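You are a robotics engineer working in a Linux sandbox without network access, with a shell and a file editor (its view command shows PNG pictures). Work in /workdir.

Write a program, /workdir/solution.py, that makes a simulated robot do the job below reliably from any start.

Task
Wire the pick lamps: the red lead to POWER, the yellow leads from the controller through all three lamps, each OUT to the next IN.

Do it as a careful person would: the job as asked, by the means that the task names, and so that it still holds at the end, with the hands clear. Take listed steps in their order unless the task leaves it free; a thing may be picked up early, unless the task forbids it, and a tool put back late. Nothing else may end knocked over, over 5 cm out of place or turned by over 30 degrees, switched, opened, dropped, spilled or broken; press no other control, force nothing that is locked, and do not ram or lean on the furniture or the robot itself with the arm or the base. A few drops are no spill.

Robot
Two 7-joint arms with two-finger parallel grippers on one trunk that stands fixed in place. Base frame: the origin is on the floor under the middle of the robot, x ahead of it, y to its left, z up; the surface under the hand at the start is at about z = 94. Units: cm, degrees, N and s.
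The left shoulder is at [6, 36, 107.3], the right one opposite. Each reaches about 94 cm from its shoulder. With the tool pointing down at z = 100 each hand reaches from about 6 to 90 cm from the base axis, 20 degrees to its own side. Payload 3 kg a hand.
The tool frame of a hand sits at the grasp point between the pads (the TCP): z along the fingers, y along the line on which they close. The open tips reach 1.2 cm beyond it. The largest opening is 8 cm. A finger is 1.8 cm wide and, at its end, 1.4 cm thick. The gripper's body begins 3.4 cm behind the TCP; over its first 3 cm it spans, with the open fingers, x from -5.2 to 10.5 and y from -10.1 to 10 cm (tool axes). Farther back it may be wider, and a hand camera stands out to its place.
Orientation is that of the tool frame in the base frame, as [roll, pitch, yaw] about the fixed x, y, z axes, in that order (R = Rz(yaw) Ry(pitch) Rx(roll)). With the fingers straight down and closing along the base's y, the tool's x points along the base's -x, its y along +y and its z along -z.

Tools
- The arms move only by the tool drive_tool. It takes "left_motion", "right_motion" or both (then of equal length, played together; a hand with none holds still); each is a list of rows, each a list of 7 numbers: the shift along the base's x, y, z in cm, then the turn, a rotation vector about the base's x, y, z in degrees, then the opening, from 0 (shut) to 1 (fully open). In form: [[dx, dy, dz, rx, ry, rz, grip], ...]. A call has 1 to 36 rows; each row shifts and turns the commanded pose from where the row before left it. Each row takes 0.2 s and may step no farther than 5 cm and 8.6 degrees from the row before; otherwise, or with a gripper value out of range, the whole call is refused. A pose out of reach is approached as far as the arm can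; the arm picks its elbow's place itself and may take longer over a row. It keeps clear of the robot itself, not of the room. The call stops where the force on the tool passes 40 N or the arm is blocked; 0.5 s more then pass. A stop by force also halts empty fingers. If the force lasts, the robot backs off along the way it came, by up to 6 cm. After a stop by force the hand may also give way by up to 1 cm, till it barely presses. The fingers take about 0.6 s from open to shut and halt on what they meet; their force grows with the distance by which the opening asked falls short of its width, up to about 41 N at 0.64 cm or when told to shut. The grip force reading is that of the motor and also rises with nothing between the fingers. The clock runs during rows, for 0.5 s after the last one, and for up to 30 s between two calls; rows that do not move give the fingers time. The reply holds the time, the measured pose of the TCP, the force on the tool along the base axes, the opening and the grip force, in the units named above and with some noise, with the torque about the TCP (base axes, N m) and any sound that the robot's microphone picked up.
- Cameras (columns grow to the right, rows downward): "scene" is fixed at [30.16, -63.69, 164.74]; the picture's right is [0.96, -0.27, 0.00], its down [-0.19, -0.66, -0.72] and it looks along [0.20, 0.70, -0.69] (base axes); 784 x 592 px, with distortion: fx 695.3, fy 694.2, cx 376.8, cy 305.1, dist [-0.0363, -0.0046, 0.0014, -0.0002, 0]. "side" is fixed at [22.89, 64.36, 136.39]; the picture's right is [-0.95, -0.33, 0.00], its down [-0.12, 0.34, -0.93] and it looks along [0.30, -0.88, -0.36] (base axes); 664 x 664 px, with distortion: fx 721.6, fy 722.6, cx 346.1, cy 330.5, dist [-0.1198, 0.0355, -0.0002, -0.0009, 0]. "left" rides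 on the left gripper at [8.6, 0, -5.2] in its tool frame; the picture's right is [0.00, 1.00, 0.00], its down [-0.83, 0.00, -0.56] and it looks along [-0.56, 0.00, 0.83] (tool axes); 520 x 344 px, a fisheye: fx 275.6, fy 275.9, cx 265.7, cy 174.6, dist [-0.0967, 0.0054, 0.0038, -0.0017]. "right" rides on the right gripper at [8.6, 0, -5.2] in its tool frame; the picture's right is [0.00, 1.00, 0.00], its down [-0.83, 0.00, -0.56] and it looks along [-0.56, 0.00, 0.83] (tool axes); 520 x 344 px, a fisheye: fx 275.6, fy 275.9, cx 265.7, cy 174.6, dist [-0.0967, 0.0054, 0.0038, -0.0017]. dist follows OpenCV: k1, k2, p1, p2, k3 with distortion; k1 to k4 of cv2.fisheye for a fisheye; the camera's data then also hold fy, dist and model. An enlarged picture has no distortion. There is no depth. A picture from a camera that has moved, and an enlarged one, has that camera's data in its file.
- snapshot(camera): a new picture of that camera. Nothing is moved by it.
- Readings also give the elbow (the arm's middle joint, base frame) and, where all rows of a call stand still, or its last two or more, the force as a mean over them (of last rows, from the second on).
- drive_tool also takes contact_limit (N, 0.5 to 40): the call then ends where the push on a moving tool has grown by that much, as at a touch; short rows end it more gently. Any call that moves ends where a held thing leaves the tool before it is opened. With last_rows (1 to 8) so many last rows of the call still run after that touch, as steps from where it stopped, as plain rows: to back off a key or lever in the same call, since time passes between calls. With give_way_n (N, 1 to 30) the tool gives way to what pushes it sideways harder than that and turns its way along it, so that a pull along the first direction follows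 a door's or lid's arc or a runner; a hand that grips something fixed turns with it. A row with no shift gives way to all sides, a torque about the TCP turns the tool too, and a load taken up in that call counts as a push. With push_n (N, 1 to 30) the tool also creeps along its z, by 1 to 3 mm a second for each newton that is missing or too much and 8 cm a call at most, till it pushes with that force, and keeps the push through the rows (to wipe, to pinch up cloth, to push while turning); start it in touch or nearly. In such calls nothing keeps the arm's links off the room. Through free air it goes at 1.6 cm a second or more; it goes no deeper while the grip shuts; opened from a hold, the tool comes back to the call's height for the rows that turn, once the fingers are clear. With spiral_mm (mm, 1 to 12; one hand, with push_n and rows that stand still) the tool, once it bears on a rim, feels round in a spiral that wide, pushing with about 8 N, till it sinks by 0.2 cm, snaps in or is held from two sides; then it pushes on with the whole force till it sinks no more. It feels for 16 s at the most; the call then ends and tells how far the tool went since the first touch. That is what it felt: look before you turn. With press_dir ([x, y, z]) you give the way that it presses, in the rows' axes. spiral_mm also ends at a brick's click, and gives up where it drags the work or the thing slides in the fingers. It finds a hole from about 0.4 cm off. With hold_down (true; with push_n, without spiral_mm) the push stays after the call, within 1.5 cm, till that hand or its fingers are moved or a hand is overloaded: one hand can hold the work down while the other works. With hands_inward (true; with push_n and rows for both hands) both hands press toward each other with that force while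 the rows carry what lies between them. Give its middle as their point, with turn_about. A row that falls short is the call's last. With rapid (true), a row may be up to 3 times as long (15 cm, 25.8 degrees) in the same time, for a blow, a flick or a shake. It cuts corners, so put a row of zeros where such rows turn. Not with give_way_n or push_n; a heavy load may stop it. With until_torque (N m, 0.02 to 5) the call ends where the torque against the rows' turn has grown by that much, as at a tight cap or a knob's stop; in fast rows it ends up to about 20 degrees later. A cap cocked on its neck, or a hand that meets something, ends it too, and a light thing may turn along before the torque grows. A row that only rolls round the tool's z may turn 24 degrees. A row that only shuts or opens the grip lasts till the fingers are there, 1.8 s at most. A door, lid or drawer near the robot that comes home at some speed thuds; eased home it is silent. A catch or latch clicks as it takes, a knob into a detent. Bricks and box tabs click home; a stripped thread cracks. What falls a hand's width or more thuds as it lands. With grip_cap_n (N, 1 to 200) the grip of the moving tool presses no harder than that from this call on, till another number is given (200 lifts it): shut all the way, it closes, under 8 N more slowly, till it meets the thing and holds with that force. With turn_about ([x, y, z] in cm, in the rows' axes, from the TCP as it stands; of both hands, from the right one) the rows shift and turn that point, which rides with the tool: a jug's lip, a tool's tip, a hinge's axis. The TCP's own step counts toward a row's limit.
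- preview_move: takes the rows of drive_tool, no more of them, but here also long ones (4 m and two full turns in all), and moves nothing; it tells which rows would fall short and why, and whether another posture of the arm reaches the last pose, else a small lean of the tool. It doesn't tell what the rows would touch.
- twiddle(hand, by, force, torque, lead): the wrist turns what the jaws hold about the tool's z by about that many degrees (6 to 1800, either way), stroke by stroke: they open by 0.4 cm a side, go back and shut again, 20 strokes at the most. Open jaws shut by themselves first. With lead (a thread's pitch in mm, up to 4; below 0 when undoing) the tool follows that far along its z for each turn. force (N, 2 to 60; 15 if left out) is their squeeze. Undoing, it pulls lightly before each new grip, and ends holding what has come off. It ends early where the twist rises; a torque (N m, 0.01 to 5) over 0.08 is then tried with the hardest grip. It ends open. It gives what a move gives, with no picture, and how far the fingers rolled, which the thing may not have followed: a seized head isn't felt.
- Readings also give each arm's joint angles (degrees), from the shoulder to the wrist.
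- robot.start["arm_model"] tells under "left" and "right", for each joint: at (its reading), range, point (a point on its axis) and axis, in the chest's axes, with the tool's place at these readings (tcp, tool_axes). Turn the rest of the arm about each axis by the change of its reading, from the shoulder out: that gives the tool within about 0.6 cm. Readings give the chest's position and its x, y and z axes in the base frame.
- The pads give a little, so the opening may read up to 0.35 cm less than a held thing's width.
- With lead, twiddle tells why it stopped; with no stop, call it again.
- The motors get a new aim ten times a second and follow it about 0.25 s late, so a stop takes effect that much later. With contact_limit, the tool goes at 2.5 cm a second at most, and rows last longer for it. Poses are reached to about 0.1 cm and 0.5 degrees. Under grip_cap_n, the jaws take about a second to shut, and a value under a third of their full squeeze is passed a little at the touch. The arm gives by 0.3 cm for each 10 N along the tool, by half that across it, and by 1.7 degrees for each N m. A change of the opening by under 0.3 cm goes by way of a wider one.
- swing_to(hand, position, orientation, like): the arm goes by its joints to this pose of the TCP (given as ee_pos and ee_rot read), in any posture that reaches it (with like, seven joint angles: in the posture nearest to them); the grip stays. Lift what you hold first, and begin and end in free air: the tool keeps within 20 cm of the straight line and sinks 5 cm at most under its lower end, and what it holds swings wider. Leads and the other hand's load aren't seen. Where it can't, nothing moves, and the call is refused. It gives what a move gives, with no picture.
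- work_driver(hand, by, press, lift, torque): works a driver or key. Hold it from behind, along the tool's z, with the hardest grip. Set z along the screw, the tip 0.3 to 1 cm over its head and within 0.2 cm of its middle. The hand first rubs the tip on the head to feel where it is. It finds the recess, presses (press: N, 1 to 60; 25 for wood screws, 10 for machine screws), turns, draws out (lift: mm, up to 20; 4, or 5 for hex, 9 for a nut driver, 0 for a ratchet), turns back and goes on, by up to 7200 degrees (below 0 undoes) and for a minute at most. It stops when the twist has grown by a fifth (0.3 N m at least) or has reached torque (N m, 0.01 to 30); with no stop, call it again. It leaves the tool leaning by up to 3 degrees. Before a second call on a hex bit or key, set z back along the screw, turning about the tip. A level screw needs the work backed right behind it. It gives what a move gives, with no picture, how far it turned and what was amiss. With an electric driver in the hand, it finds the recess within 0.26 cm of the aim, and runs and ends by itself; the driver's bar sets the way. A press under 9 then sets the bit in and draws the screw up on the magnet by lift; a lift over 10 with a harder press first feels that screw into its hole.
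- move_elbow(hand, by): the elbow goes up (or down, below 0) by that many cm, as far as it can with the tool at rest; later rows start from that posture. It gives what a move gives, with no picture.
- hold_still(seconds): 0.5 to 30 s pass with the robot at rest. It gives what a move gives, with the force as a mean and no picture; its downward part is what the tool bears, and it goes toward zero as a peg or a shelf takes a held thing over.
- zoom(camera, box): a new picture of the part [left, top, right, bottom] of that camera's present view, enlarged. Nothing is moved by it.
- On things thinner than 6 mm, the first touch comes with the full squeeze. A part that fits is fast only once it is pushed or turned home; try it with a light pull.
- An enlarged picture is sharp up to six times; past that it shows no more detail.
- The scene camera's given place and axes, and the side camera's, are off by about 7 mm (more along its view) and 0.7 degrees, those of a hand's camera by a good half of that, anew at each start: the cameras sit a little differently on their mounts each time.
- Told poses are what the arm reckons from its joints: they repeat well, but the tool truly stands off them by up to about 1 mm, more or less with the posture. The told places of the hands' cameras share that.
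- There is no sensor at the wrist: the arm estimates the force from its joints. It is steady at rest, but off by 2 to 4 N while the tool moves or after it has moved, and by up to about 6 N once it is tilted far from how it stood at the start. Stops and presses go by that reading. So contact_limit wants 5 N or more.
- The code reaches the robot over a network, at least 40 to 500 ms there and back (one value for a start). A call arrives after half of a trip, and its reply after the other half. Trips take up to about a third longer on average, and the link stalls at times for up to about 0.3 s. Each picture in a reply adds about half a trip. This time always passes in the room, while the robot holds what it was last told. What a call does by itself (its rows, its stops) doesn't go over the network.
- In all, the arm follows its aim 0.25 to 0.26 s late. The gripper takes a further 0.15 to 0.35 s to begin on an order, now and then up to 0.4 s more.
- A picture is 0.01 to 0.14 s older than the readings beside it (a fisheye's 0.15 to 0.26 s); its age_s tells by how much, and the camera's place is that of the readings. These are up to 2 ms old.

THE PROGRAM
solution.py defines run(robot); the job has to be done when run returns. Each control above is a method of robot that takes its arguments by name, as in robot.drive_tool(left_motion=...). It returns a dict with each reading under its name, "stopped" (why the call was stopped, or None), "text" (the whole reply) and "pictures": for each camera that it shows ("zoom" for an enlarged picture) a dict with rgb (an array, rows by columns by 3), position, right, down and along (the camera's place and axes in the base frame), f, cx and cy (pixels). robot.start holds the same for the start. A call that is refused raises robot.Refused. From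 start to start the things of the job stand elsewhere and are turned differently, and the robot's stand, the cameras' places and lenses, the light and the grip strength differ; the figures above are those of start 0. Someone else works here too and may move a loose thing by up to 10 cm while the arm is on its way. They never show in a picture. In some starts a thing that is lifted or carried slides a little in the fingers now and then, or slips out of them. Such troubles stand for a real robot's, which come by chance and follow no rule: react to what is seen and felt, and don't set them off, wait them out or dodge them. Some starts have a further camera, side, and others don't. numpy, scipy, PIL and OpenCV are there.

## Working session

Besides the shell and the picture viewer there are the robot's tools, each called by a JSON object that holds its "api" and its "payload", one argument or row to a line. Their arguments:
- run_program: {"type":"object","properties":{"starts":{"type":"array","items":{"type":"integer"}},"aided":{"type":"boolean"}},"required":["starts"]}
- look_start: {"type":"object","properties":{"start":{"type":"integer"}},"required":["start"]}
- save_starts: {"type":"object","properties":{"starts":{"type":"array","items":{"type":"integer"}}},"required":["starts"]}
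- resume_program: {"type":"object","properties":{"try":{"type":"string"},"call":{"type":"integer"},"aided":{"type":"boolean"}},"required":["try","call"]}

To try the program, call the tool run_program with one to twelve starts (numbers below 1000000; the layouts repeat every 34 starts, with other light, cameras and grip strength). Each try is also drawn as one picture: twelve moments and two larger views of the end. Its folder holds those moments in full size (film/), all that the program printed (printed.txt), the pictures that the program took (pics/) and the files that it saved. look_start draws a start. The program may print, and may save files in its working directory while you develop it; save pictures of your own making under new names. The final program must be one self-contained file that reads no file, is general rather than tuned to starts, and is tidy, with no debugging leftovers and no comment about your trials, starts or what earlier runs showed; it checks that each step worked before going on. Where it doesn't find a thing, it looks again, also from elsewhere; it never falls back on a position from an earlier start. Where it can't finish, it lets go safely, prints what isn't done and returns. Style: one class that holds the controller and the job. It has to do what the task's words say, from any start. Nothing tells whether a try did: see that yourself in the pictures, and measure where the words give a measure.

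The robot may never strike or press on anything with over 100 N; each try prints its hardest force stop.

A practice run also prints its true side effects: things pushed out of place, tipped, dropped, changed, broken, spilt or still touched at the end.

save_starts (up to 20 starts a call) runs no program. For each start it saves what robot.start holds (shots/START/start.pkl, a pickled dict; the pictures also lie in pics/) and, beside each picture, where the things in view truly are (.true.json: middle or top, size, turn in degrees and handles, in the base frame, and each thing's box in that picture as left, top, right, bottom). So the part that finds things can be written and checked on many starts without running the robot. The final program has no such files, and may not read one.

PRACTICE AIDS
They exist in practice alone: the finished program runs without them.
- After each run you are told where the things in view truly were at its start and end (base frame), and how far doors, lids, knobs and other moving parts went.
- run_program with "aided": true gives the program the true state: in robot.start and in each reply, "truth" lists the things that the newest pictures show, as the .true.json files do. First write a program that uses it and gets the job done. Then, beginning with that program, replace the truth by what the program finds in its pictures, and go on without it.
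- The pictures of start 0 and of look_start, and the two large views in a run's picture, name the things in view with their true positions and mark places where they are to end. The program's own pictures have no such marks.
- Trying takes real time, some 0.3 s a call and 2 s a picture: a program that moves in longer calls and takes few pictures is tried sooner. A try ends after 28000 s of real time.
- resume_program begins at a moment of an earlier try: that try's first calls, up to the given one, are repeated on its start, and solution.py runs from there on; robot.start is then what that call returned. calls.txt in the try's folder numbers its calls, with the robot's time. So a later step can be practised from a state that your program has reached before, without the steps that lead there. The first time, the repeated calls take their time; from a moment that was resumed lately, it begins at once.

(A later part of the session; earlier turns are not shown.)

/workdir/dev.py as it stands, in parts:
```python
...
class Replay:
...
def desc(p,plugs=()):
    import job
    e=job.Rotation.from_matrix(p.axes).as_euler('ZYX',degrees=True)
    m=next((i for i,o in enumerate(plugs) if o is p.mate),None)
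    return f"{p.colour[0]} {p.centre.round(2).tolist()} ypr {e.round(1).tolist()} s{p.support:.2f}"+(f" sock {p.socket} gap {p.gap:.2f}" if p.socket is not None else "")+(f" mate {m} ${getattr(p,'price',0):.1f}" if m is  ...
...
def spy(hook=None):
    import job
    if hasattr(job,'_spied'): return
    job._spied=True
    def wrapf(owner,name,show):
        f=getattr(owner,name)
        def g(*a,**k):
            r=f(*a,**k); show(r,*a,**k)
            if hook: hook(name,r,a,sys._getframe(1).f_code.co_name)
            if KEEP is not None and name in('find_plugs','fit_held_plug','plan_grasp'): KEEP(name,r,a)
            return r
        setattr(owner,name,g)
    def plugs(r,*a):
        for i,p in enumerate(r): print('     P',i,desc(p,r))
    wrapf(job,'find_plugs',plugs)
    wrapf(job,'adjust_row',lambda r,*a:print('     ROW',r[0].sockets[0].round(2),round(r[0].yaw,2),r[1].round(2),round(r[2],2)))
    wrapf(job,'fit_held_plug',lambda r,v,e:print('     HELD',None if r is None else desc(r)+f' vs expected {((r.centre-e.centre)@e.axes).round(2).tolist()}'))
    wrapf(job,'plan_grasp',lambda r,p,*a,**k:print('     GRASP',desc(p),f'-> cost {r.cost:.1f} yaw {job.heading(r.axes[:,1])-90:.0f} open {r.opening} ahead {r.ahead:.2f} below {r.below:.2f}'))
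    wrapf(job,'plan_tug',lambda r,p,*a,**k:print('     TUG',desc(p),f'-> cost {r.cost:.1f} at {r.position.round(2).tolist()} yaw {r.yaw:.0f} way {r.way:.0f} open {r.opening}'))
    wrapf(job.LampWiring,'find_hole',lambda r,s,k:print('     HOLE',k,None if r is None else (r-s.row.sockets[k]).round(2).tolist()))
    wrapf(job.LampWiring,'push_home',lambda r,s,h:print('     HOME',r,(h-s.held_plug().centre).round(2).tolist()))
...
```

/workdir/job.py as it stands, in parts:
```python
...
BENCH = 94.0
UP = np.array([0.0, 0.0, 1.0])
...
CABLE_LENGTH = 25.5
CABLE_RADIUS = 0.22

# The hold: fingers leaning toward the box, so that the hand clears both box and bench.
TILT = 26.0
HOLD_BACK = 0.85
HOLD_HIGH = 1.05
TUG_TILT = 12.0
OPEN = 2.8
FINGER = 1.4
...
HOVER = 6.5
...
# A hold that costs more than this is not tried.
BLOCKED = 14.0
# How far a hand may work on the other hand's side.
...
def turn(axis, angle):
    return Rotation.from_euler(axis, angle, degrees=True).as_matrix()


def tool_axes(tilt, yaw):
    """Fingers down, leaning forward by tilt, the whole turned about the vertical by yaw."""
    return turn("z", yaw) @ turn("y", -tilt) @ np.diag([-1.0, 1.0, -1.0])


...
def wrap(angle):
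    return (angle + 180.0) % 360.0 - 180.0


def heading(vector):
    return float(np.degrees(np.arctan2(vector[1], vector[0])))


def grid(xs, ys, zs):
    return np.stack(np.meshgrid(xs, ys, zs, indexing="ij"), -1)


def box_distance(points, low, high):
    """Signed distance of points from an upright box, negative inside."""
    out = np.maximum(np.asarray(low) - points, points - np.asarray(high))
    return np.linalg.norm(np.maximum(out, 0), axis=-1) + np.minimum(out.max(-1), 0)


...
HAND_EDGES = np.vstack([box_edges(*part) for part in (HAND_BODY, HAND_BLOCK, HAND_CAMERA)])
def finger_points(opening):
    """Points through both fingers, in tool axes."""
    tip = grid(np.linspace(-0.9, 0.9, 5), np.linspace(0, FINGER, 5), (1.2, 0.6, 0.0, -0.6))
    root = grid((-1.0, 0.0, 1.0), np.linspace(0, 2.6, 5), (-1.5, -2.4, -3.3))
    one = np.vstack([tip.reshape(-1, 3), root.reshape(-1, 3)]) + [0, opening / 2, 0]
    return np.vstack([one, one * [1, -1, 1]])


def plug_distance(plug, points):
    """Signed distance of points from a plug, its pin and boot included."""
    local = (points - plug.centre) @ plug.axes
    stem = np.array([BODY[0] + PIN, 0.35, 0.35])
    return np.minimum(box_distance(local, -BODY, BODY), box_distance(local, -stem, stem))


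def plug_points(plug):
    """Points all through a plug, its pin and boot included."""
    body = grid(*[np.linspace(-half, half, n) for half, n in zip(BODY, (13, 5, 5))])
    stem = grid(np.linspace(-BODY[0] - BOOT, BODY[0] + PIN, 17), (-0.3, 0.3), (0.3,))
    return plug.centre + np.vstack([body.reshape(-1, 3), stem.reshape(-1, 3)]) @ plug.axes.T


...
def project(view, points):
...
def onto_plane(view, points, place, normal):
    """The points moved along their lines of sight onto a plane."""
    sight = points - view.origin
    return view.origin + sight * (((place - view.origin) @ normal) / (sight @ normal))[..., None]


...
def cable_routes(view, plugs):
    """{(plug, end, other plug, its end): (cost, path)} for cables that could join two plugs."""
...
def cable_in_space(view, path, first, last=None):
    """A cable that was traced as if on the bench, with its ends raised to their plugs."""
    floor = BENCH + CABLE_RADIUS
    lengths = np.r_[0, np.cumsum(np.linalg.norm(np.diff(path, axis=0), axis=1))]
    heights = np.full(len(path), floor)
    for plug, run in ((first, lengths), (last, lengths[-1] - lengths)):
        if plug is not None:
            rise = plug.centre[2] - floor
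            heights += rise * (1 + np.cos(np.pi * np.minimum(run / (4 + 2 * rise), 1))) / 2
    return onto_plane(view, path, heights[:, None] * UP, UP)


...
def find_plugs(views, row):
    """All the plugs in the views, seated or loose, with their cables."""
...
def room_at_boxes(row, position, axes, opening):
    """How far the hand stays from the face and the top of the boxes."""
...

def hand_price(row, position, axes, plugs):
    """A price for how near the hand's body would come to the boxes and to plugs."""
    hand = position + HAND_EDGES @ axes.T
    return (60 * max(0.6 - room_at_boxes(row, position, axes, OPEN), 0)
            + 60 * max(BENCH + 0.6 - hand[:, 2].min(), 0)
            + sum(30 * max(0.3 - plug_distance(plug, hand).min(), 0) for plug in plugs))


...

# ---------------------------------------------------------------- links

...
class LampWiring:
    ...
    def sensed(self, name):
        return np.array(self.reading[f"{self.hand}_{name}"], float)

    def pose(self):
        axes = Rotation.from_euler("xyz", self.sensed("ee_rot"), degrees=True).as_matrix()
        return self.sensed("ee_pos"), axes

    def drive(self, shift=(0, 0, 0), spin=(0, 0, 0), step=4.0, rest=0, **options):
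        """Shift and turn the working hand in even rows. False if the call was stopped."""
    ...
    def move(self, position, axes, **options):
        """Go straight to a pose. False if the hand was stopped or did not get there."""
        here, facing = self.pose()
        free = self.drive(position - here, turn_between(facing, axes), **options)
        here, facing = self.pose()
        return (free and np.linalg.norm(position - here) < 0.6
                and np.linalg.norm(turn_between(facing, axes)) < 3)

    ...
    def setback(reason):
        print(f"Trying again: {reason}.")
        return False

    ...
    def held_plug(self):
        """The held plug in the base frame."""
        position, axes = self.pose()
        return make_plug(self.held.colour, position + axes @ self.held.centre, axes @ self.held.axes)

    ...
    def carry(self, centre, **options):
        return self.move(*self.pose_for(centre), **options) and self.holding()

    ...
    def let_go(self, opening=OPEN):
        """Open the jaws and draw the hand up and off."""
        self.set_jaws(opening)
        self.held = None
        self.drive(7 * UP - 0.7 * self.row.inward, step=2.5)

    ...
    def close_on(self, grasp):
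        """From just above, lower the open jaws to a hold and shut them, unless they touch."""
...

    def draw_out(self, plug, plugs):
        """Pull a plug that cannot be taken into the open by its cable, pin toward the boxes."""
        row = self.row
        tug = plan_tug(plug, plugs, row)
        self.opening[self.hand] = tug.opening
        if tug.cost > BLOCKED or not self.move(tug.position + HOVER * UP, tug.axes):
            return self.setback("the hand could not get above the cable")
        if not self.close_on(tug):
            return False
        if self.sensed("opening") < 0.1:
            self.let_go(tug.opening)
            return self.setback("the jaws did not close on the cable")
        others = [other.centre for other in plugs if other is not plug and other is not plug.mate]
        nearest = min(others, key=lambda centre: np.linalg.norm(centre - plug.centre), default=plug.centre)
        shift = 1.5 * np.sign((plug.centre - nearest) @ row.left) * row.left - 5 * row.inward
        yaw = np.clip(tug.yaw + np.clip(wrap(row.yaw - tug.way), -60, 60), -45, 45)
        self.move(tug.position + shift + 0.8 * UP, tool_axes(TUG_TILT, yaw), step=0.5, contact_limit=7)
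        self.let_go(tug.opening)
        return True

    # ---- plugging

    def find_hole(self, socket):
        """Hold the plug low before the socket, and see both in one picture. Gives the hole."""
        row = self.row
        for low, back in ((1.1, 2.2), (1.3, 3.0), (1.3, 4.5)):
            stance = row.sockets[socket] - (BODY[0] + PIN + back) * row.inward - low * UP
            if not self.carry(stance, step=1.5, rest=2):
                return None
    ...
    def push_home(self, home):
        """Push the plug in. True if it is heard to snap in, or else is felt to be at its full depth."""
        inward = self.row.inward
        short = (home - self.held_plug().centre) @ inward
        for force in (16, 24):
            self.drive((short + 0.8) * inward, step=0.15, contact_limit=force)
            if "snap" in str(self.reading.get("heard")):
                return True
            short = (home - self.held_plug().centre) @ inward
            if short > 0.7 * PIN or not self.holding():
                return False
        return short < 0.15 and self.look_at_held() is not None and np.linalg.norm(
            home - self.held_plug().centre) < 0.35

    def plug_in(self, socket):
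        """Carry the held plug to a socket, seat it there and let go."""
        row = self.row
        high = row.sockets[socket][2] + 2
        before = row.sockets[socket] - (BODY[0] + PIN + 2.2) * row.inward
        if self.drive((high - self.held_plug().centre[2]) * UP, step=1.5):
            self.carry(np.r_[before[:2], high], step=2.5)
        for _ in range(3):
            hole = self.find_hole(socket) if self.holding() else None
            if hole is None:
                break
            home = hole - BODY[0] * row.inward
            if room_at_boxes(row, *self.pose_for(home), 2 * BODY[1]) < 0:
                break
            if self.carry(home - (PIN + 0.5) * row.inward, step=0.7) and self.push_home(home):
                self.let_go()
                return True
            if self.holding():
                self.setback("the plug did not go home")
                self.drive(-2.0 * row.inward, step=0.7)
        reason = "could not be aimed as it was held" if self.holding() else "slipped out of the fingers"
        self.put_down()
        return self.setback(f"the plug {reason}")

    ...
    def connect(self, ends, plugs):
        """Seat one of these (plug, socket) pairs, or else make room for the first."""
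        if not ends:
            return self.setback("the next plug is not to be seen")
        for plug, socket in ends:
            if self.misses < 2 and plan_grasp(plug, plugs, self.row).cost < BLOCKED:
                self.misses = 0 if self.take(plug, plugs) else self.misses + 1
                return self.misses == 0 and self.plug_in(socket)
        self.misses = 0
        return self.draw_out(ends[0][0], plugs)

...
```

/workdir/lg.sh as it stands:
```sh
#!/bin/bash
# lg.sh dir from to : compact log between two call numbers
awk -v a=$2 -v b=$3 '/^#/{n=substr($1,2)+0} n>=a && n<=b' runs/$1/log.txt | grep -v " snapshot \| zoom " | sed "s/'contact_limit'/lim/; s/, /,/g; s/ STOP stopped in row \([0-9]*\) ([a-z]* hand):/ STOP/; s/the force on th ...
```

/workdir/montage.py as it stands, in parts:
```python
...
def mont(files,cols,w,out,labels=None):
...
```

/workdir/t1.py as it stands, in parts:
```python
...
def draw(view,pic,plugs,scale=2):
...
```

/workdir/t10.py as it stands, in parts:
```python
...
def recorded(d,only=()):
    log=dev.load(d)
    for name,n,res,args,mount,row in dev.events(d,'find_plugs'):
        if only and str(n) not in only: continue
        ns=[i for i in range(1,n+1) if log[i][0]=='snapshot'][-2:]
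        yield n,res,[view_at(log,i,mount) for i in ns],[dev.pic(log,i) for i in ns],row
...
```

View /workdir/v/t2.png

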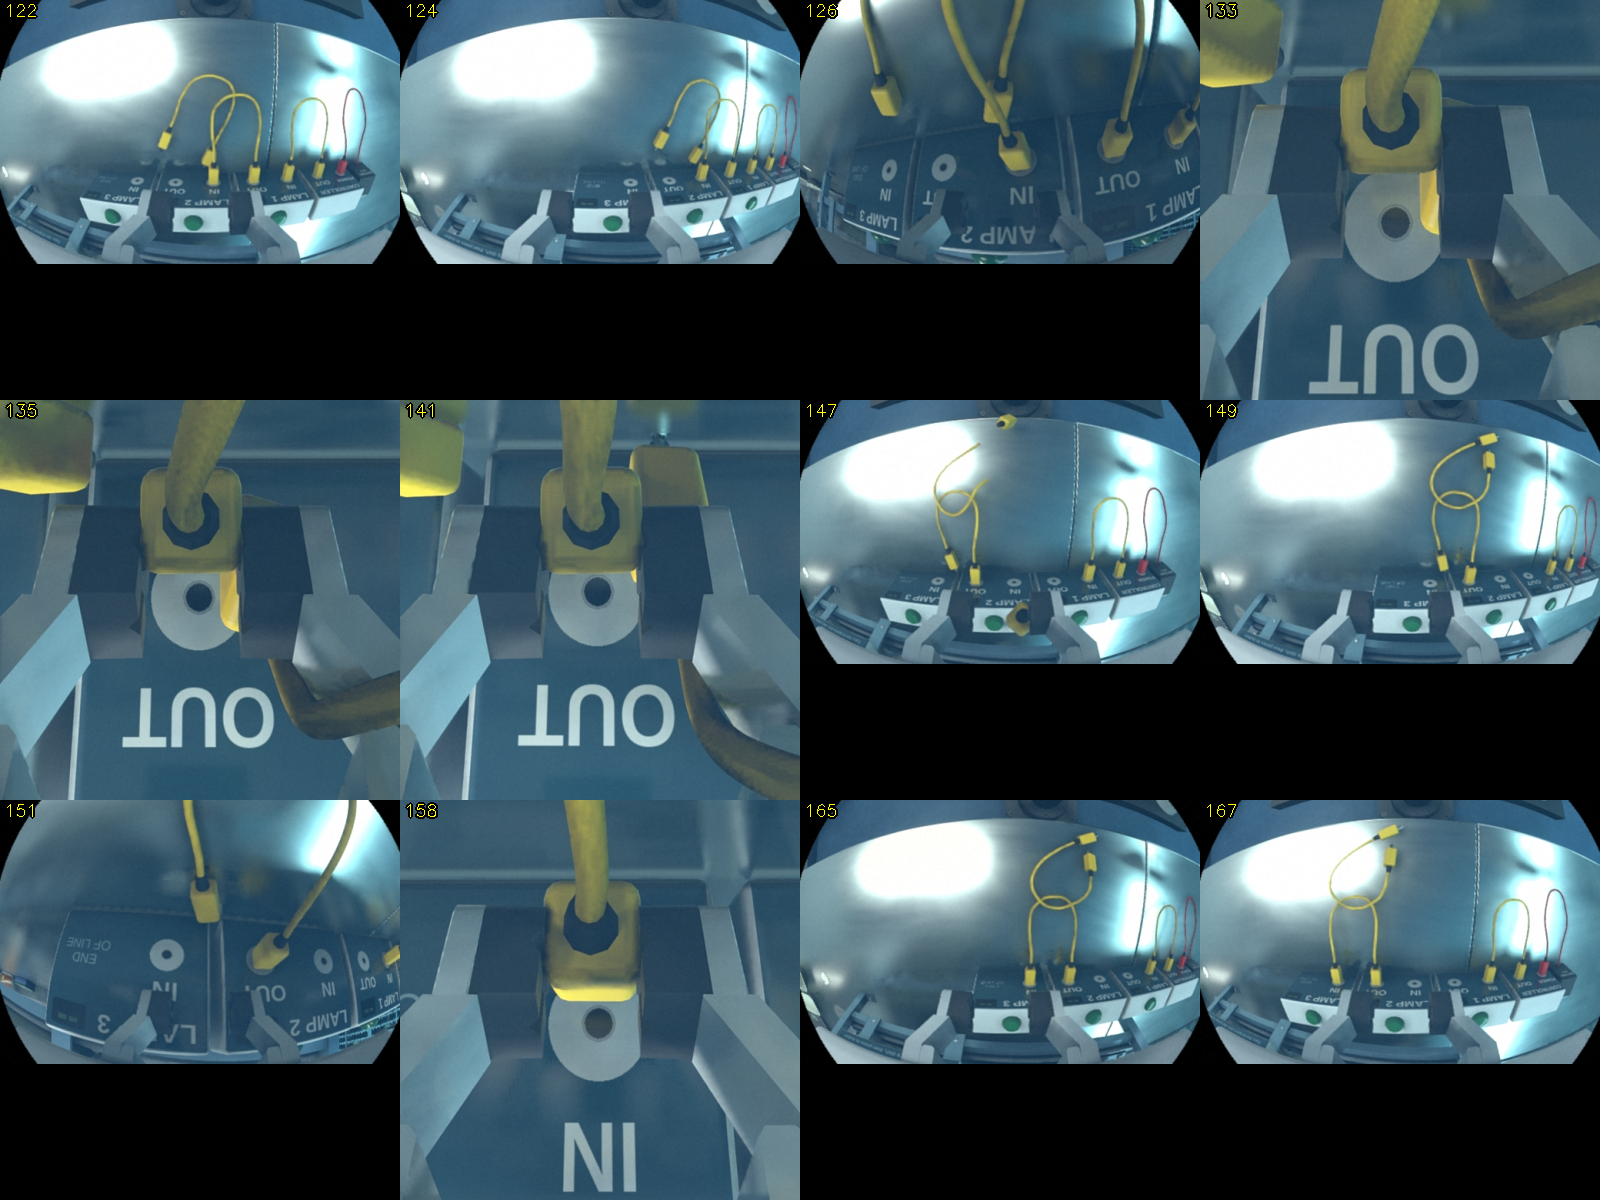

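```bash
cd /workdir && ./lg.sh 013_start11 15 50 | grep -v " P \|survey"; for s in 11 14 33; do echo == $s; grep -h "GRASP\|TUG" runs/013_start$s/log.txt | uniq | cut -c6- | awk 'NR%2==1' ; grep -h "heard" runs/013_start$s/log.txt | sort | uniq -c; grep -h "HELD\|HOME" runs/013_start$s/log.txt | sed 's/.*ypr//; s/HOME//' | paste - - ; done
```

```text
     GRASP r [61.77,5.95,94.81] ypr [0.6,-0.1,1.3] s0.82 -> cost 5.7 yaw 1 open 2.2 ahead 0.85 below 1.05
     GRASP r [61.77,5.95,94.81] ypr [0.6,-0.1,1.3] s0.82 -> cost 5.7 yaw 1 open 2.2 ahead 0.85 below 1.05
#17 take l d[4.67,-8.32,-17.67] -> [60.93,5.96,102.32] [-179.9,26.0,-179.5] F[0.0,-0.9,1.0] op 2.2 t38.0 cpu 4.5
     GRASP r [61.8,5.98,94.79] ypr [-0.3,0.0,0.4] s0.82 -> cost 4.8 yaw -0 open 2.2 ahead 0.85 below 1.05
#19 close_on l d[0.02,0.02,-2.98] -> [60.89,5.94,99.24] [-179.9,26.1,-180.0] F[0.6,-1.8,0.0] op 2.2 t40.7
#20 close_on l d[0.06,0.04,-3.4] {lim: 8}-> [61.03,6.02,96.7] [-179.6,26.3,179.6] F[0.0,-0.7,0.2] op 2.2 t43.3 STOP touch
#21 let_go l d[0.0,0.0,0.0] -> [61.03,6.0,96.73] [179.6,26.2,179.3] F[1.0,-0.8,-0.3] op 2.2 t44.6
#22 let_go l d[-0.7,0.0,7.0] -> [60.31,5.97,103.63] [179.6,26.1,179.3] F[1.5,-1.4,-1.1] op 2.2 t46.2
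Trying again: the fingers came down on something.
     GRASP r [61.73,5.93,94.8] ypr [1.0,-0.0,1.7] s0.87 -> cost 6.7 yaw 1 open 2.2 ahead 0.85 below 1.05
     GRASP r [61.73,5.93,94.8] ypr [1.0,-0.0,1.7] s0.87 -> cost 6.7 yaw 1 open 2.2 ahead 0.85 below 1.05
#27 take l d[1.57,-13.33,-13.71] -> [60.83,5.94,102.3] [180.0,26.0,-178.8] F[-0.7,-1.8,-0.5] op 2.2 t59.0 cpu 3.9
     GRASP r [61.79,5.96,94.79] ypr [0.6,0.3,1.0] s0.87 -> cost 5.7 yaw 1 open 2.2 ahead 0.85 below 1.05
#29 close_on l d[0.11,0.02,-2.96] -> [60.92,5.89,99.33] [180.0,26.0,-179.4] F[-0.4,-2.2,-0.4] op 2.2 t61.6
#30 close_on l d[0.02,0.07,-3.49] {lim: 8}-> [60.99,5.97,96.74] [180.0,25.7,-179.6] F[-0.6,-1.6,0.6] op 2.2 t64.1 STOP touch
#31 let_go l d[0.0,0.0,0.0] -> [60.99,5.97,96.75] [179.9,25.7,-179.6] F[-0.4,-1.7,0.5] op 2.2 t65.4
#32 let_go l d[-0.7,0.0,7.0] -> [60.26,6.01,103.65] [179.8,25.6,-179.7] F[1.3,-1.8,0.8] op 2.2 t67.0
Trying again: the fingers came down on something.
     TUG r [61.76,5.9,94.81] ypr [-0.7,0.0,-1.7] s0.88 -> cost 0.6 at [57.84,5.94,95.46] yaw -0 way -0 open 2.4
#37 draw_out l d[3.61,12.68,-20.98] -> [57.9,5.95,102.0] [-179.9,11.6,179.6] F[-0.3,-0.2,-1.0] op 2.39 t80.2 cpu 4.3
#38 close_on l d[-0.06,-0.01,-3.04] -> [57.88,5.94,98.97] [179.8,12.3,-179.9] F[0.1,-0.7,-0.1] op 2.39 t81.6
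#39 close_on l d[-0.04,0.0,-3.51] {lim: 8}-> [57.82,5.93,95.43] [179.8,12.3,179.5] F[-0.8,-1.3,-0.8] op 2.39 t84.2
#40 close_on l d[0.0,0.0,0.0] -> [57.83,5.95,95.43] [-179.7,12.0,179.7] F[-0.5,-1.9,-1.0] op 0.36 t86.0
#41 draw_out l d[-4.99,1.49,0.83] {lim: 7}-> [52.9,7.49,96.32] [179.6,11.9,179.5] F[1.2,-1.3,0.3] op 0.36 t89.3
#42 let_go l d[0.0,0.0,0.0] -> [52.9,7.47,96.32] [179.6,11.9,179.8] F[1.0,-1.2,0.2] op 2.36 t91.0
#43 let_go l d[-0.7,0.0,7.0] -> [52.25,7.49,103.3] [179.6,11.9,179.8] F[0.8,0.1,-1.4] op 2.36 t92.6
     GRASP r [57.52,6.77,94.82] ypr [-16.5,-0.9,2.2] s0.88 -> cost 0.0 yaw -16 open 2.8 ahead 0.85 below 1.05
     GRASP r [57.52,6.77,94.82] ypr [-16.5,-0.9,2.2] s0.88 -> cost 0.0 yaw -16 open 2.8 ahead 0.85 below 1.05
#48 take l d[2.44,13.77,-20.6] -> [56.73,7.04,102.47] [-180.0,26.7,163.4] F[0.2,-2.3,-1.1] op 2.75 t106.9 cpu 5.3
     GRASP r [57.49,6.86,94.79] ypr [-15.4,0.1,1.1] s0.88 -> cost 0.0 yaw -15 open 2.8 ahead 0.85 below 1.05
#50 close_on l d[-0.06,0.04,-3.13] -> [56.66,7.09,99.26] [179.7,25.8,164.2] F[1.0,-1.6,-0.8] op 2.75 t109.6
== 11
GRASP r [61.77, 5.95, 94.81] ypr [0.6, -0.1, 1.3] s0.82 -> cost 5.7 yaw 1 open 2.2 ahead 0.85 below 1.05
GRASP r [61.73, 5.93, 94.8] ypr [1.0, -0.0, 1.7] s0.87 -> cost 6.7 yaw 1 open 2.2 ahead 0.85 below 1.05
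TUG r [61.76, 5.9, 94.81] ypr [-0.7, 0.0, -1.7] s0.88 -> cost 0.6 at [57.84, 5.94, 95.46] yaw -0 way -0 open 2.4
GRASP r [57.49, 6.86, 94.79] ypr [-15.4, 0.1, 1.1] s0.88 -> cost 0.0 yaw -15 open 2.8 ahead 0.85 below 1.05
GRASP y [62.76, 2.68, 94.79] ypr [-4.1, -0.0, -0.6] s0.88 -> cost 2.0 yaw -4 open 2.8 ahead 0.85 below 1.05
GRASP y [65.15, -6.88, 94.78] ypr [-0.8, -0.0, 1.3] s0.70 -> cost 0.0 yaw -1 open 2.8 ahead 0.85 below 1.05
GRASP y [63.79, -14.45, 94.8] ypr [16.9, 0.4, 0.9] s0.69 -> cost 0.0 yaw 17 open 2.8 ahead 0.85 below 1.05
GRASP y [66.16, -21.67, 94.78] ypr [-1.1, 0.0, 1.0] s0.72 -> cost 0.0 yaw -1 open 2.8 ahead 0.85 below 1.05
GRASP y [55.52, -24.04, 94.82] ypr [11.4, -0.5, -2.4] s0.84 -> cost 0.0 yaw 11 open 2.8 ahead 0.85 below 1.05
GRASP y [63.4, -35.62, 94.8] ypr [-15.3, 0.1, 1.6] s0.70 -> cost 0.0 yaw -15 open 2.8 ahead 0.85 below 1.05
      7      TEXT heard: snap
 [-0.3, -0.3, 0.0] s0.83 boot 1.00 vs expected [0.24, 0.04, -0.02]	      True [-0.22, 0.02, 0.02]
 [0.4, -1.1, -0.0] s0.72 boot 1.00 vs expected [0.35, 0.01, 0.01]	      True [-0.32, -0.03, 0.03]
 [0.5, -0.2, 0.3] s0.76 boot 1.00 vs expected [0.15, 0.03, 0.07]	      True [-0.21, -0.02, -0.03]
 [0.2, -0.5, -0.1] s0.74 boot 1.00 vs expected [0.24, 0.01, 0.06]	      True [-0.27, -0.02, 0.01]
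 [0.3, 0.0, -0.3] s0.70 boot 1.00 vs expected [0.16, 0.02, 0.08]	      True [-0.17, -0.03, 0.0]
 [0.4, -0.4, -0.3] s0.77 boot 1.00 vs expected [0.39, -0.01, -0.09]	      True [-0.33, 0.0, 0.01]
 [0.4, -0.8, 0.4] s0.77 boot 1.00 vs expected [0.49, -0.01, -0.03]	      True [-0.37, 0.02, 0.02]
== 14
GRASP r [48.93, 10.58, 94.8] ypr [-2.5, -0.2, 2.9] s0.68 -> cost 0.0 yaw -3 open 2.8 ahead 0.85 below 1.05
GRASP y [50.98, 5.95, 94.79] ypr [-16.6, -0.5, 1.8] s0.85 -> cost 0.0 yaw -17 open 2.8 ahead 0.85 below 1.05
GRASP y [51.65, -4.95, 94.79] ypr [-29.5, 0.0, 0.5] s0.71 -> cost 0.0 yaw -30 open 2.8 ahead 0.85 below 1.05
GRASP y [52.06, -9.05, 94.81] ypr [25.5, -0.1, 2.7] s0.70 -> cost 0.0 yaw 26 open 2.8 ahead 0.85 below 1.05
GRASP y [55.64, -16.09, 94.8] ypr [0.4, -0.2, 1.9] s0.67 -> cost 0.0 yaw 0 open 2.8 ahead 0.85 below 1.05
GRASP y [54.08, -25.1, 94.82] ypr [-44.1, -0.2, 4.0] s0.88 -> cost 1.6 yaw -28 open 3.4 ahead 0.85 below 1.05
GRASP y [49.77, -32.42, 94.8] ypr [-41.2, 0.3, 1.7] s0.71 -> cost 0.0 yaw -41 open 2.8 ahead 0.85 below 1.05
      7      TEXT heard: snap
 [0.5, -2.2, -0.2] s0.77 boot 1.00 vs expected [0.11, 0.03, 0.12]	      True [-0.14, -0.02, -0.01]
 [0.3, 0.3, -0.3] s0.81 boot 1.00 vs expected [0.4, 0.05, -0.02]	      True [-0.34, 0.02, 0.04]
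 [-0.1, -0.6, -0.1] s0.74 boot 1.00 vs expected [0.49, 0.05, -0.0]	      True [-0.36, 0.01, -0.0]
 [-0.3, -0.1, 0.3] s0.73 boot 1.00 vs expected [0.41, 0.03, 0.02]	      True [-0.34, -0.03, 0.01]
 [0.2, 1.2, 0.0] s0.76 boot 0.53 vs expected [0.29, 0.01, 0.02]	      True [-0.27, 0.03, 0.0]
 [0.3, -0.7, -0.1] s0.63 boot 1.00 vs expected [0.58, 0.03, -0.05]	      True [-0.49, 0.0, 0.05]
 [-0.2, -3.6, 0.0] s0.70 boot 1.00 vs expected [0.04, 0.01, 0.02]	      True [-0.1, 0.02, -0.01]
== 33
GRASP r [59.76, 20.23, 94.79] ypr [5.3, -0.1, 1.3] s0.77 -> cost 0.0 yaw 5 open 2.8 ahead 0.85 below 1.05
GRASP y [63.25, 16.16, 94.78] ypr [-8.2, -0.2, -0.7] s0.86 -> cost 0.0 yaw -8 open 2.8 ahead 0.85 below 1.05
GRASP y [64.4, 6.43, 94.79] ypr [-10.6, 0.1, 1.9] s0.73 -> cost 0.0 yaw -11 open 2.8 ahead 0.85 below 1.05
GRASP y [64.65, 0.3, 94.82] ypr [15.4, -0.1, 2.7] s0.73 -> cost 0.3 yaw 23 open 2.8 ahead 0.85 below 1.05
GRASP y [66.73, -6.98, 94.79] ypr [-0.7, -0.0, 1.0] s0.75 -> cost 0.0 yaw -1 open 2.8 ahead 0.85 below 1.05
GRASP y [54.58, -1.42, 94.8] ypr [7.9, -0.1, 3.2] s0.83 -> cost 0.0 yaw 8 open 2.8 ahead 0.85 below 1.05
GRASP y [66.46, -14.08, 94.78] ypr [31.9, 0.0, -1.1] s0.69 -> cost 27.8 yaw 16 open 2.8 ahead 1.10 below 1.25
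GRASP y [64.04, -21.27, 94.79] ypr [-19.3, -0.1, 1.3] s0.70 -> cost 0.0 yaw -19 open 2.8 ahead 0.85 below 1.05
      7      TEXT heard: snap
 [-0.4, -2.2, -0.1] s0.82 boot 1.00 vs expected [0.39, 0.01, -0.03]	 [-0.6, 0.1, -0.1] s0.87 boot 1.00 vs expected [0.05, 0.0, -0.02]
      True [-0.29, 0.0, 0.04]	 [0.0, -1.6, -0.2] s0.73 boot 1.00 vs expected [0.34, 0.02, -0.04]
      True [-0.27, -0.0, 0.03]	 [-0.3, -1.7, 0.0] s0.64 boot 1.00 vs expected [0.49, 0.01, 0.0]
 [-0.4, -0.3, -0.3] s0.71 boot 1.00 vs expected [0.04, 0.02, 0.0]	      True [-0.34, 0.02, 0.01]
 [0.1, -0.5, -0.1] s0.66 boot 1.00 vs expected [0.24, 0.02, -0.0]	      True [-0.18, -0.05, 0.02]
 [0.0, 0.1, 0.0] s0.69 boot 1.00 vs expected [0.32, 0.03, 0.02]	      True [-0.29, 0.0, 0.03]
 [-0.7, -1.4, 0.3] s0.60 boot 1.00 vs expected [0.39, 0.02, 0.02]	      True [-0.36, -0.01, 0.04]
 [-0.3, -0.7, 0.3] s0.64 boot 1.00 vs expected [0.38, 0.04, -0.05]	      True [-0.36, -0.02, 0.04]
```

```bash
cd /workdir && cat > t15.py <<'EOF'
from t10 import *
def profile(views,P,p):
    i=P.index(p); Y=[q for q in P if q.colour=='yellow']; i,j=[next(k for k,q in enumerate(Y) if q is r) for r in (p,p.mate)]
    paths=[]
    for v in views:
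        R=job.cable_routes(v,Y); c=[(val[0],val[1] if k[0]==i else val[1][::-1]) for k,val in R.items() if {k[0],k[2]}=={i,j}]
        if not c: return
        paths.append(min(c,key=lambda x:x[0])[1])
    zs=np.arange(94.2,99,0.1); out=[]
    a=paths[0]
    for k in range(2,len(a)-1,4):
        pts=np.array([onto_plane(views[0],a[k],z*UP,UP) for z in zs]); back=onto_plane(views[1],pts,94.22*UP,UP)
        b=paths[1]; fine=np.vstack([b[:-1]+(b[1:]-b[:-1])*t for t in np.linspace(0,1,6)])
        d=np.linalg.norm(back[:,None]-fine[None],axis=-1).min(1)
        out.append(zs[d.argmin()])
    return np.round(out,1).tolist()
for d,ns in (('runs/013_start14',None),):
    for n,res,views,pics,row in list(recorded(d))[2:9]:
        P=find_plugs(views,row)
        for p in P:
            if p.colour=='yellow' and p.socket in(1,3,5) and p.mate is not None and abs(p.centre[1]-views[0].origin[1])<20: print(n,p.socket,p.mate.socket,profile(views,P,p))
EOF
sed -i 's/i=P.index(p); //' t15.py; python t15.py
```

```text
54 1 None [97.3, 96.9, 96.7, 96.3, 95.9, 95.6, 95.5, 95.2, 97.0, 94.3, 94.3, 94.7, 94.8]
71 1 2 [97.5, 97.2, 96.9, 96.9, 96.3, 95.8, 95.5, 95.9, 96.2, 95.9, 96.5, 97.1, 97.6, 97.7]
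103 1 2 None
103 3 None [97.3, 97.2, 97.1, 96.6, 96.0, 95.6, 95.1, 94.3, 94.4, 94.2, 94.2, 94.2, 94.7]
120 3 4 [97.4, 96.8, 96.5, 96.5, 96.2, 96.2, 98.8, 96.1, 95.5, 95.7, 96.1, 96.7, 97.1, 97.5]
124 3 4 None
```

```bash
cd /workdir && python - <<'EOF'
s=open('job.py').read()
def rep(a,b,n=1):
    global s
    assert s.count(a)==n,(a,s.count(a))
    s=s.replace(a,b)
def between(a,b,new):
    global s
    i=s.index(a); j=s.index(b,i); s=s[:i]+new+s[j:]
rep('''CABLE_RADIUS = 0.22
''','''CABLE_RADIUS = 0.22
CABLE_SLOPE = 0.17
''')
rep('BLOCKED = 14.0','BLOCKED = 10.0')
between('''    floor = BENCH + CABLE_RADIUS
''','''    return onto_plane(view, path, heights''','''    lengths = np.r_[0, np.cumsum(np.linalg.norm(np.diff(path, axis=0), axis=1))]
    heights = np.maximum(first.centre[2] - CABLE_SLOPE * lengths, BENCH + CABLE_RADIUS)
    if last is not None:
        heights = np.maximum(last.centre[2] - CABLE_SLOPE * (lengths[-1] - lengths), heights)
''')
between('def hand_price(','# ---------------------------------------------------------------- links','''def tightness(margin):
    """A price for passing something this closely; it blocks a hold well before they touch."""
    return 250 * max(0.3 - margin, 0) ** 2


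def hand_price(row, position, axes, plugs):
    """A price for a far-turned wrist, and for the hand's body near boxes, bench or plugs."""
    hand = position + HAND_EDGES @ axes.T
    return ((max(abs(wrap(heading(axes[:, 1]) - 90)) - 45, 0) / 15) ** 2
            + tightness(room_at_boxes(row, position, axes, OPEN) - 0.15)
            + tightness(hand[:, 2].min() - BENCH - 0.3)
            + sum(tightness(plug_distance(plug, hand).min()) for plug in plugs))


def finger_price(position, axes, opening, plugs, cables):
    """A price for the plugs and cables that the fingers would touch or enclose.

    A raised cable between the jaws is the worst: lifting it would pull its plug out.
    """
    inside = grid((-0.9, 0.9), np.linspace(-opening / 2, opening / 2, 5), (1.2, 0.0)).reshape(-1, 3)
    swept = position + np.vstack([finger_points(opening), inside]) @ axes.T + grid([0], [0], range(4))[0, 0, :, None]
    price = sum(tightness(plug_distance(plug, swept).min() - 0.1 * (plug.socket is not None))
                for plug in plugs if np.linalg.norm(plug.centre - position) < 9)
    flat = ((cables - position) @ turn("z", heading(axes[:, 1]) - 90))[:, :2]
    half = opening / 2 + FINGER
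    lying = box_distance(flat, (-0.5, -half), (1.4, half))
    raised = box_distance(flat[cables[:, 2] > BENCH + 1], (-2.2, 0.4 - half), (3.2, half - 0.4))
    return price + min(1.5 * np.maximum(0.3 - lying, 0).sum(), 6) + tightness(raised.min(initial=1))


def other_cables(plug, plugs):
    """Points along the cables of all other leads."""
    others = [other for other in plugs if other is not plug and other is not plug.mate]
    return np.vstack([np.empty((0, 3))] + [other.cable for other in others])


def plan_grasp(plug, plugs, row):
    """The hold on a plug that keeps the hand clearest of the boxes, other plugs and cables."""
    pitch = np.degrees(np.arcsin(plug.axes[2, 0]))
    tilt = TILT + np.clip(pitch, -8, 8)
    way = heading(plug.axes[:, 0])
    along = turn("z", way)[:, 0]
    others = [other for other in plugs if other is not plug]
    cables = np.vstack([plug.cable[6:], other_cables(plug, plugs)])
    options = []
    for swing, back, high in itertools.product((0, -8, 8, -16, 16, -25, 25), (0, -0.35, 0.25), (0, 0.2)):
        axes = tool_axes(tilt, way + swing)
        middle = plug.centre - (HOLD_BACK + back) * along + (HOLD_HIGH + high) * UP
        cost = (swing / 14) ** 2 + (back / 0.3) ** 2 + 4 * high + hand_price(row, middle, axes, others)
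        for opening, aside in itertools.product((OPEN, 2.2, 3.4, 4.2), (0, -0.2, 0.2, -0.45, 0.45)):
            position = middle + aside * axes[:, 1]
            margin = plug_distance(plug, position + finger_points(opening) @ axes.T).min()
            total = (cost + 0.5 * abs(opening - OPEN) + (aside / 0.4) ** 2 + tightness(margin)
                     + finger_price(position, axes, opening, others, cables))
            options.append(SimpleNamespace(cost=total, position=position, axes=axes, opening=opening,
                                           ahead=HOLD_BACK + back, below=HOLD_HIGH + high,
                                           tilt=tilt - pitch))
    return min(options, key=lambda option: option.cost)


def plan_tug(plug, plugs, row):
    """A clear hold on a plug's cable, near the plug, and a turn that points the plug at the boxes."""
    askew = wrap(heading(plug.axes[:, 0]) - row.yaw)
    foreign = other_cables(plug, plugs)
    options = []
    for point in range(2, min(len(plug.cable) - 1, 36), 2):
        way = heading(plug.cable[point - 1] - plug.cable[point + 1])
        cables = np.vstack([plug.cable[:max(point - 8, 0)], plug.cable[point + 9:], foreign])
        for swing, opening in itertools.product((0, -20, 20, -40, 40), (2.4, 1.6)):
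            yaw = (way + 90) % 180 - 90 + swing
            spin = np.clip(yaw - swing - askew, -60, 60) - yaw
            axes = tool_axes(TUG_TILT, yaw)
            position = plug.cable[point] - 1.2 * axes[:, 2]
            position[2] = max(position[2] - 0.5, BENCH + 0.1 - (finger_points(opening) @ axes[2]).min())
            cost = (0.2 * point + (swing / 20) ** 2 + 2.4 - opening + hand_price(row, position, axes, plugs)
                    + finger_price(position, axes, opening, plugs, cables))
            options.append(SimpleNamespace(cost=cost, position=position, axes=axes, opening=opening,
                                           point=point, spin=spin, turn=spin + swing))
    return min(options, key=lambda tug: (tug.cost > BLOCKED, tug.cost + ((askew + tug.turn) / 40) ** 2))


def plan_drag(plug, plugs, row, socket, tug):
    """The hand's pose at the end of a tug that leaves the plug in the open, near its socket."""
    axes = turn("z", tug.spin) @ tug.axes
    turned = tug.position + turn("z", tug.turn) @ (plug.centre - tug.position)
    obstacles = np.vstack([other_cables(plug, plugs), row.sockets]
                          + [plug_points(other) for other in plugs if other is not plug])
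    slack = CABLE_LENGTH * (1 - tug.point / len(plug.cable))
    options = []
    for length, way in itertools.product((4.0, 6.0, 8.0), range(0, 360, 20)):
        shift = length * turn("z", way)[:, 0]
        position = tug.position + shift + 0.8 * UP
        room = np.linalg.norm((obstacles - turned - shift)[:, :2], axis=1).min()
        ahead, aside, _ = (turned + shift - row.sockets[socket]) @ row.axes
        cost = (0.2 * length + max(5 - room, 0) ** 2 + ((ahead + 9) / 3) ** 2 + (aside / 6) ** 2
                + hand_price(row, position, axes, [other for other in plugs if other.socket is not None]))
        if plug.mate is not None and plug.mate.socket is not None:
            cost += max(np.linalg.norm(position - plug.mate.centre) - slack, 0) ** 2 * 10
        options.append((cost, position))
    return min(options, key=lambda option: option[0])[1], axes


''')
between('    def draw_out(','    # ---- plugging','''    def draw_out(self, plug, plugs, socket):
        """Pull a plug that cannot be taken into the open by its cable."""
        tug = plan_tug(plug, plugs, self.row)
        self.opening[self.hand] = tug.opening
        if tug.cost > BLOCKED or not self.move(tug.position + HOVER * UP, tug.axes):
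            return self.setback("the hand could not get above the cable")
        if not self.close_on(tug):
            return False
        caught = self.sensed("opening") > 0.1
        if caught:
            self.move(*plan_drag(plug, plugs, self.row, socket, tug), step=0.5, contact_limit=7)
        self.let_go(tug.opening)
        return caught or self.setback("the jaws did not close on the cable")

''')
rep('''        return self.draw_out(ends[0][0], plugs)''','''        plug, socket = ends[0]
        return self.draw_out(plug, plugs, socket)''')
rep('(short + 0.8) * inward','(short + 1.2) * inward')
rep('''            if "snap" in str(self.reading.get("heard")):''','''            if self.heard("snap"):''')
rep('''    def pose(self):
''','''    def heard(self, sound):
        return sound in str(self.reading.get("heard"))

    def pose(self):
''')
rep('''        if self.drive((high - self.held_plug().centre[2]) * UP, step=1.5):
            self.carry(np.r_[before[:2], high], step=2.5)
''','''        taken_at = self.pose()
        lifted = self.drive((high - self.held_plug().centre[2]) * UP, step=1.5)
        if self.heard("pop"):
            self.move(*taken_at, step=0.5, contact_limit=7)
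            self.let_go(4.2)
            return self.setback("lifting the plug pulled another one out")
        if lifted:
            self.carry(np.r_[before[:2], high], step=2.5)
''')
open('job.py','w').write(s)
d=open('dev.py').read()
d=d.replace("yaw {r.yaw:.0f} way {r.way:.0f} open {r.opening}'))","pt {r.point} yaw {job.heading(r.axes[:,1])-90:.0f} spin {r.spin:.0f} turn {r.turn:.0f} open {r.opening}'))")
open('dev.py','w').write(d)
EOF
cat > t16.py <<'EOF'
"""plans on recorded surveys"""
from t10 import *
ims=[];lab=[]
for spec in sys.argv[1:]:
    d,*ns=spec.split(':')
    for n,res,views,pics,row in recorded('runs/'+d,ns):
        P=find_plugs(views,row); im=draw(views[0],pics[0]['rgb'],P); v=views[0]
        px=lambda X:tuple(np.round(project(v,X)*2+.5).astype(int).tolist())
        free=min(k for k in range(8) if k not in [p.socket for p in P])
        for p in P:
            if p.socket is None and abs(p.centre[1]-v.origin[1])<30:
                t=time.time(); g=plan_grasp(p,P,row); s=f'{d[4:]} {n} {dev.desc(p)} {g.cost:.1f} {time.time()-t:.1f}s'
                if g.cost>BLOCKED or os.environ.get('T'):
                    t=time.time(); u=plan_tug(p,P,row); e,ax=plan_drag(p,P,row,min(free,6),u)
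                    s+=f' | tug {u.cost:.1f} pt {u.point} yaw {heading(u.axes[:,1])-90:.0f} spin {u.spin:.0f} turn {u.turn:.0f} shift {(e-u.position).round(1)} {time.time()-t:.1f}s'
                    cv2.arrowedLine(im,px(u.position-1.2*UP),px(e-2*UP),(0,0,255),2)
                if g.cost>2: print(s)
        ims.append(im[40:560]); lab.append(f'{d} {n}')
mont(ims[:6],2,800,'v/t2.png',lab[:6])
EOF
grep -n "survey snapshot" runs/013_start33/log.txt | sed 's/.*#//; s/ .*//' | tr '\n' ' '; grep -B12 "TUG" runs/013_start33/log.txt | grep snapshot; python t16.py 013_start2:124:167 013_start11:16 013_start33:153:154:155:156:157:158 012_start1:17 013_start2:103
```

```text
14 16 33 35 37 39 54 56 73 75 88 90 105 107 122 124 126 128 143 145 154 156 171 173 176 178 180 182 185 187 189 191 193 195 197 199 #143 survey snapshot {'camera': 'right'}
#145 survey snapshot {'camera': 'right'}
start2 124 y [55.77, -6.18, 94.8] ypr [-23.6, -0.0, 0.1] s0.82 688.4 0.8s | tug 5.2 pt 24 yaw 49 spin 11 turn 11 shift [-3.  -5.2  0.8] 0.3s
start2 167 y [34.86, -9.51, 94.8] ypr [111.2, 0.1, 1.4] s0.92 69.7 0.5s | tug 4.0 pt 20 yaw -18 spin -42 turn -42 shift [6.1 5.1 0.8] 0.3s
start2 167 y [38.95, -9.18, 95.22] ypr [174.2, 0.9, -0.7] s0.74 51.9 0.5s | tug 1.8 pt 4 yaw -45 spin -15 turn -35 shift [5.6 2.1 0.8] 0.3s
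start11 16 r [61.77, 5.95, 94.81] ypr [0.6, -0.1, 1.3] s0.82 15.7 0.5s | tug 1.6 pt 4 yaw 3 spin -1 turn -1 shift [-2.   3.5  0.8] 0.2s
start11 16 y [55.55, -24.03, 94.79] ypr [13.2, 0.2, -0.4] s0.84 6.0 0.3s
start11 16 y [62.75, 2.64, 94.8] ypr [-1.7, -0.1, 0.8] s0.80 17.4 0.7s | tug 1.6 pt 4 yaw -8 spin 2 turn 2 shift [-3.1 -2.6  0.8] 0.3s
start1 17 r [56.71, 15.87, 94.8] ypr [2.7, 0.1, 0.7] s0.78 25.3 0.5s | tug 1.7 pt 4 yaw 6 spin -3 turn -3 shift [-2.   3.5  0.8] 0.2s
start1 17 y [57.02, 12.64, 94.8] ypr [-0.4, 0.1, 1.2] s0.70 24.9 0.7s | tug 1.6 pt 4 yaw -8 spin 0 turn 0 shift [-3.1 -2.6  0.8] 0.3s
```

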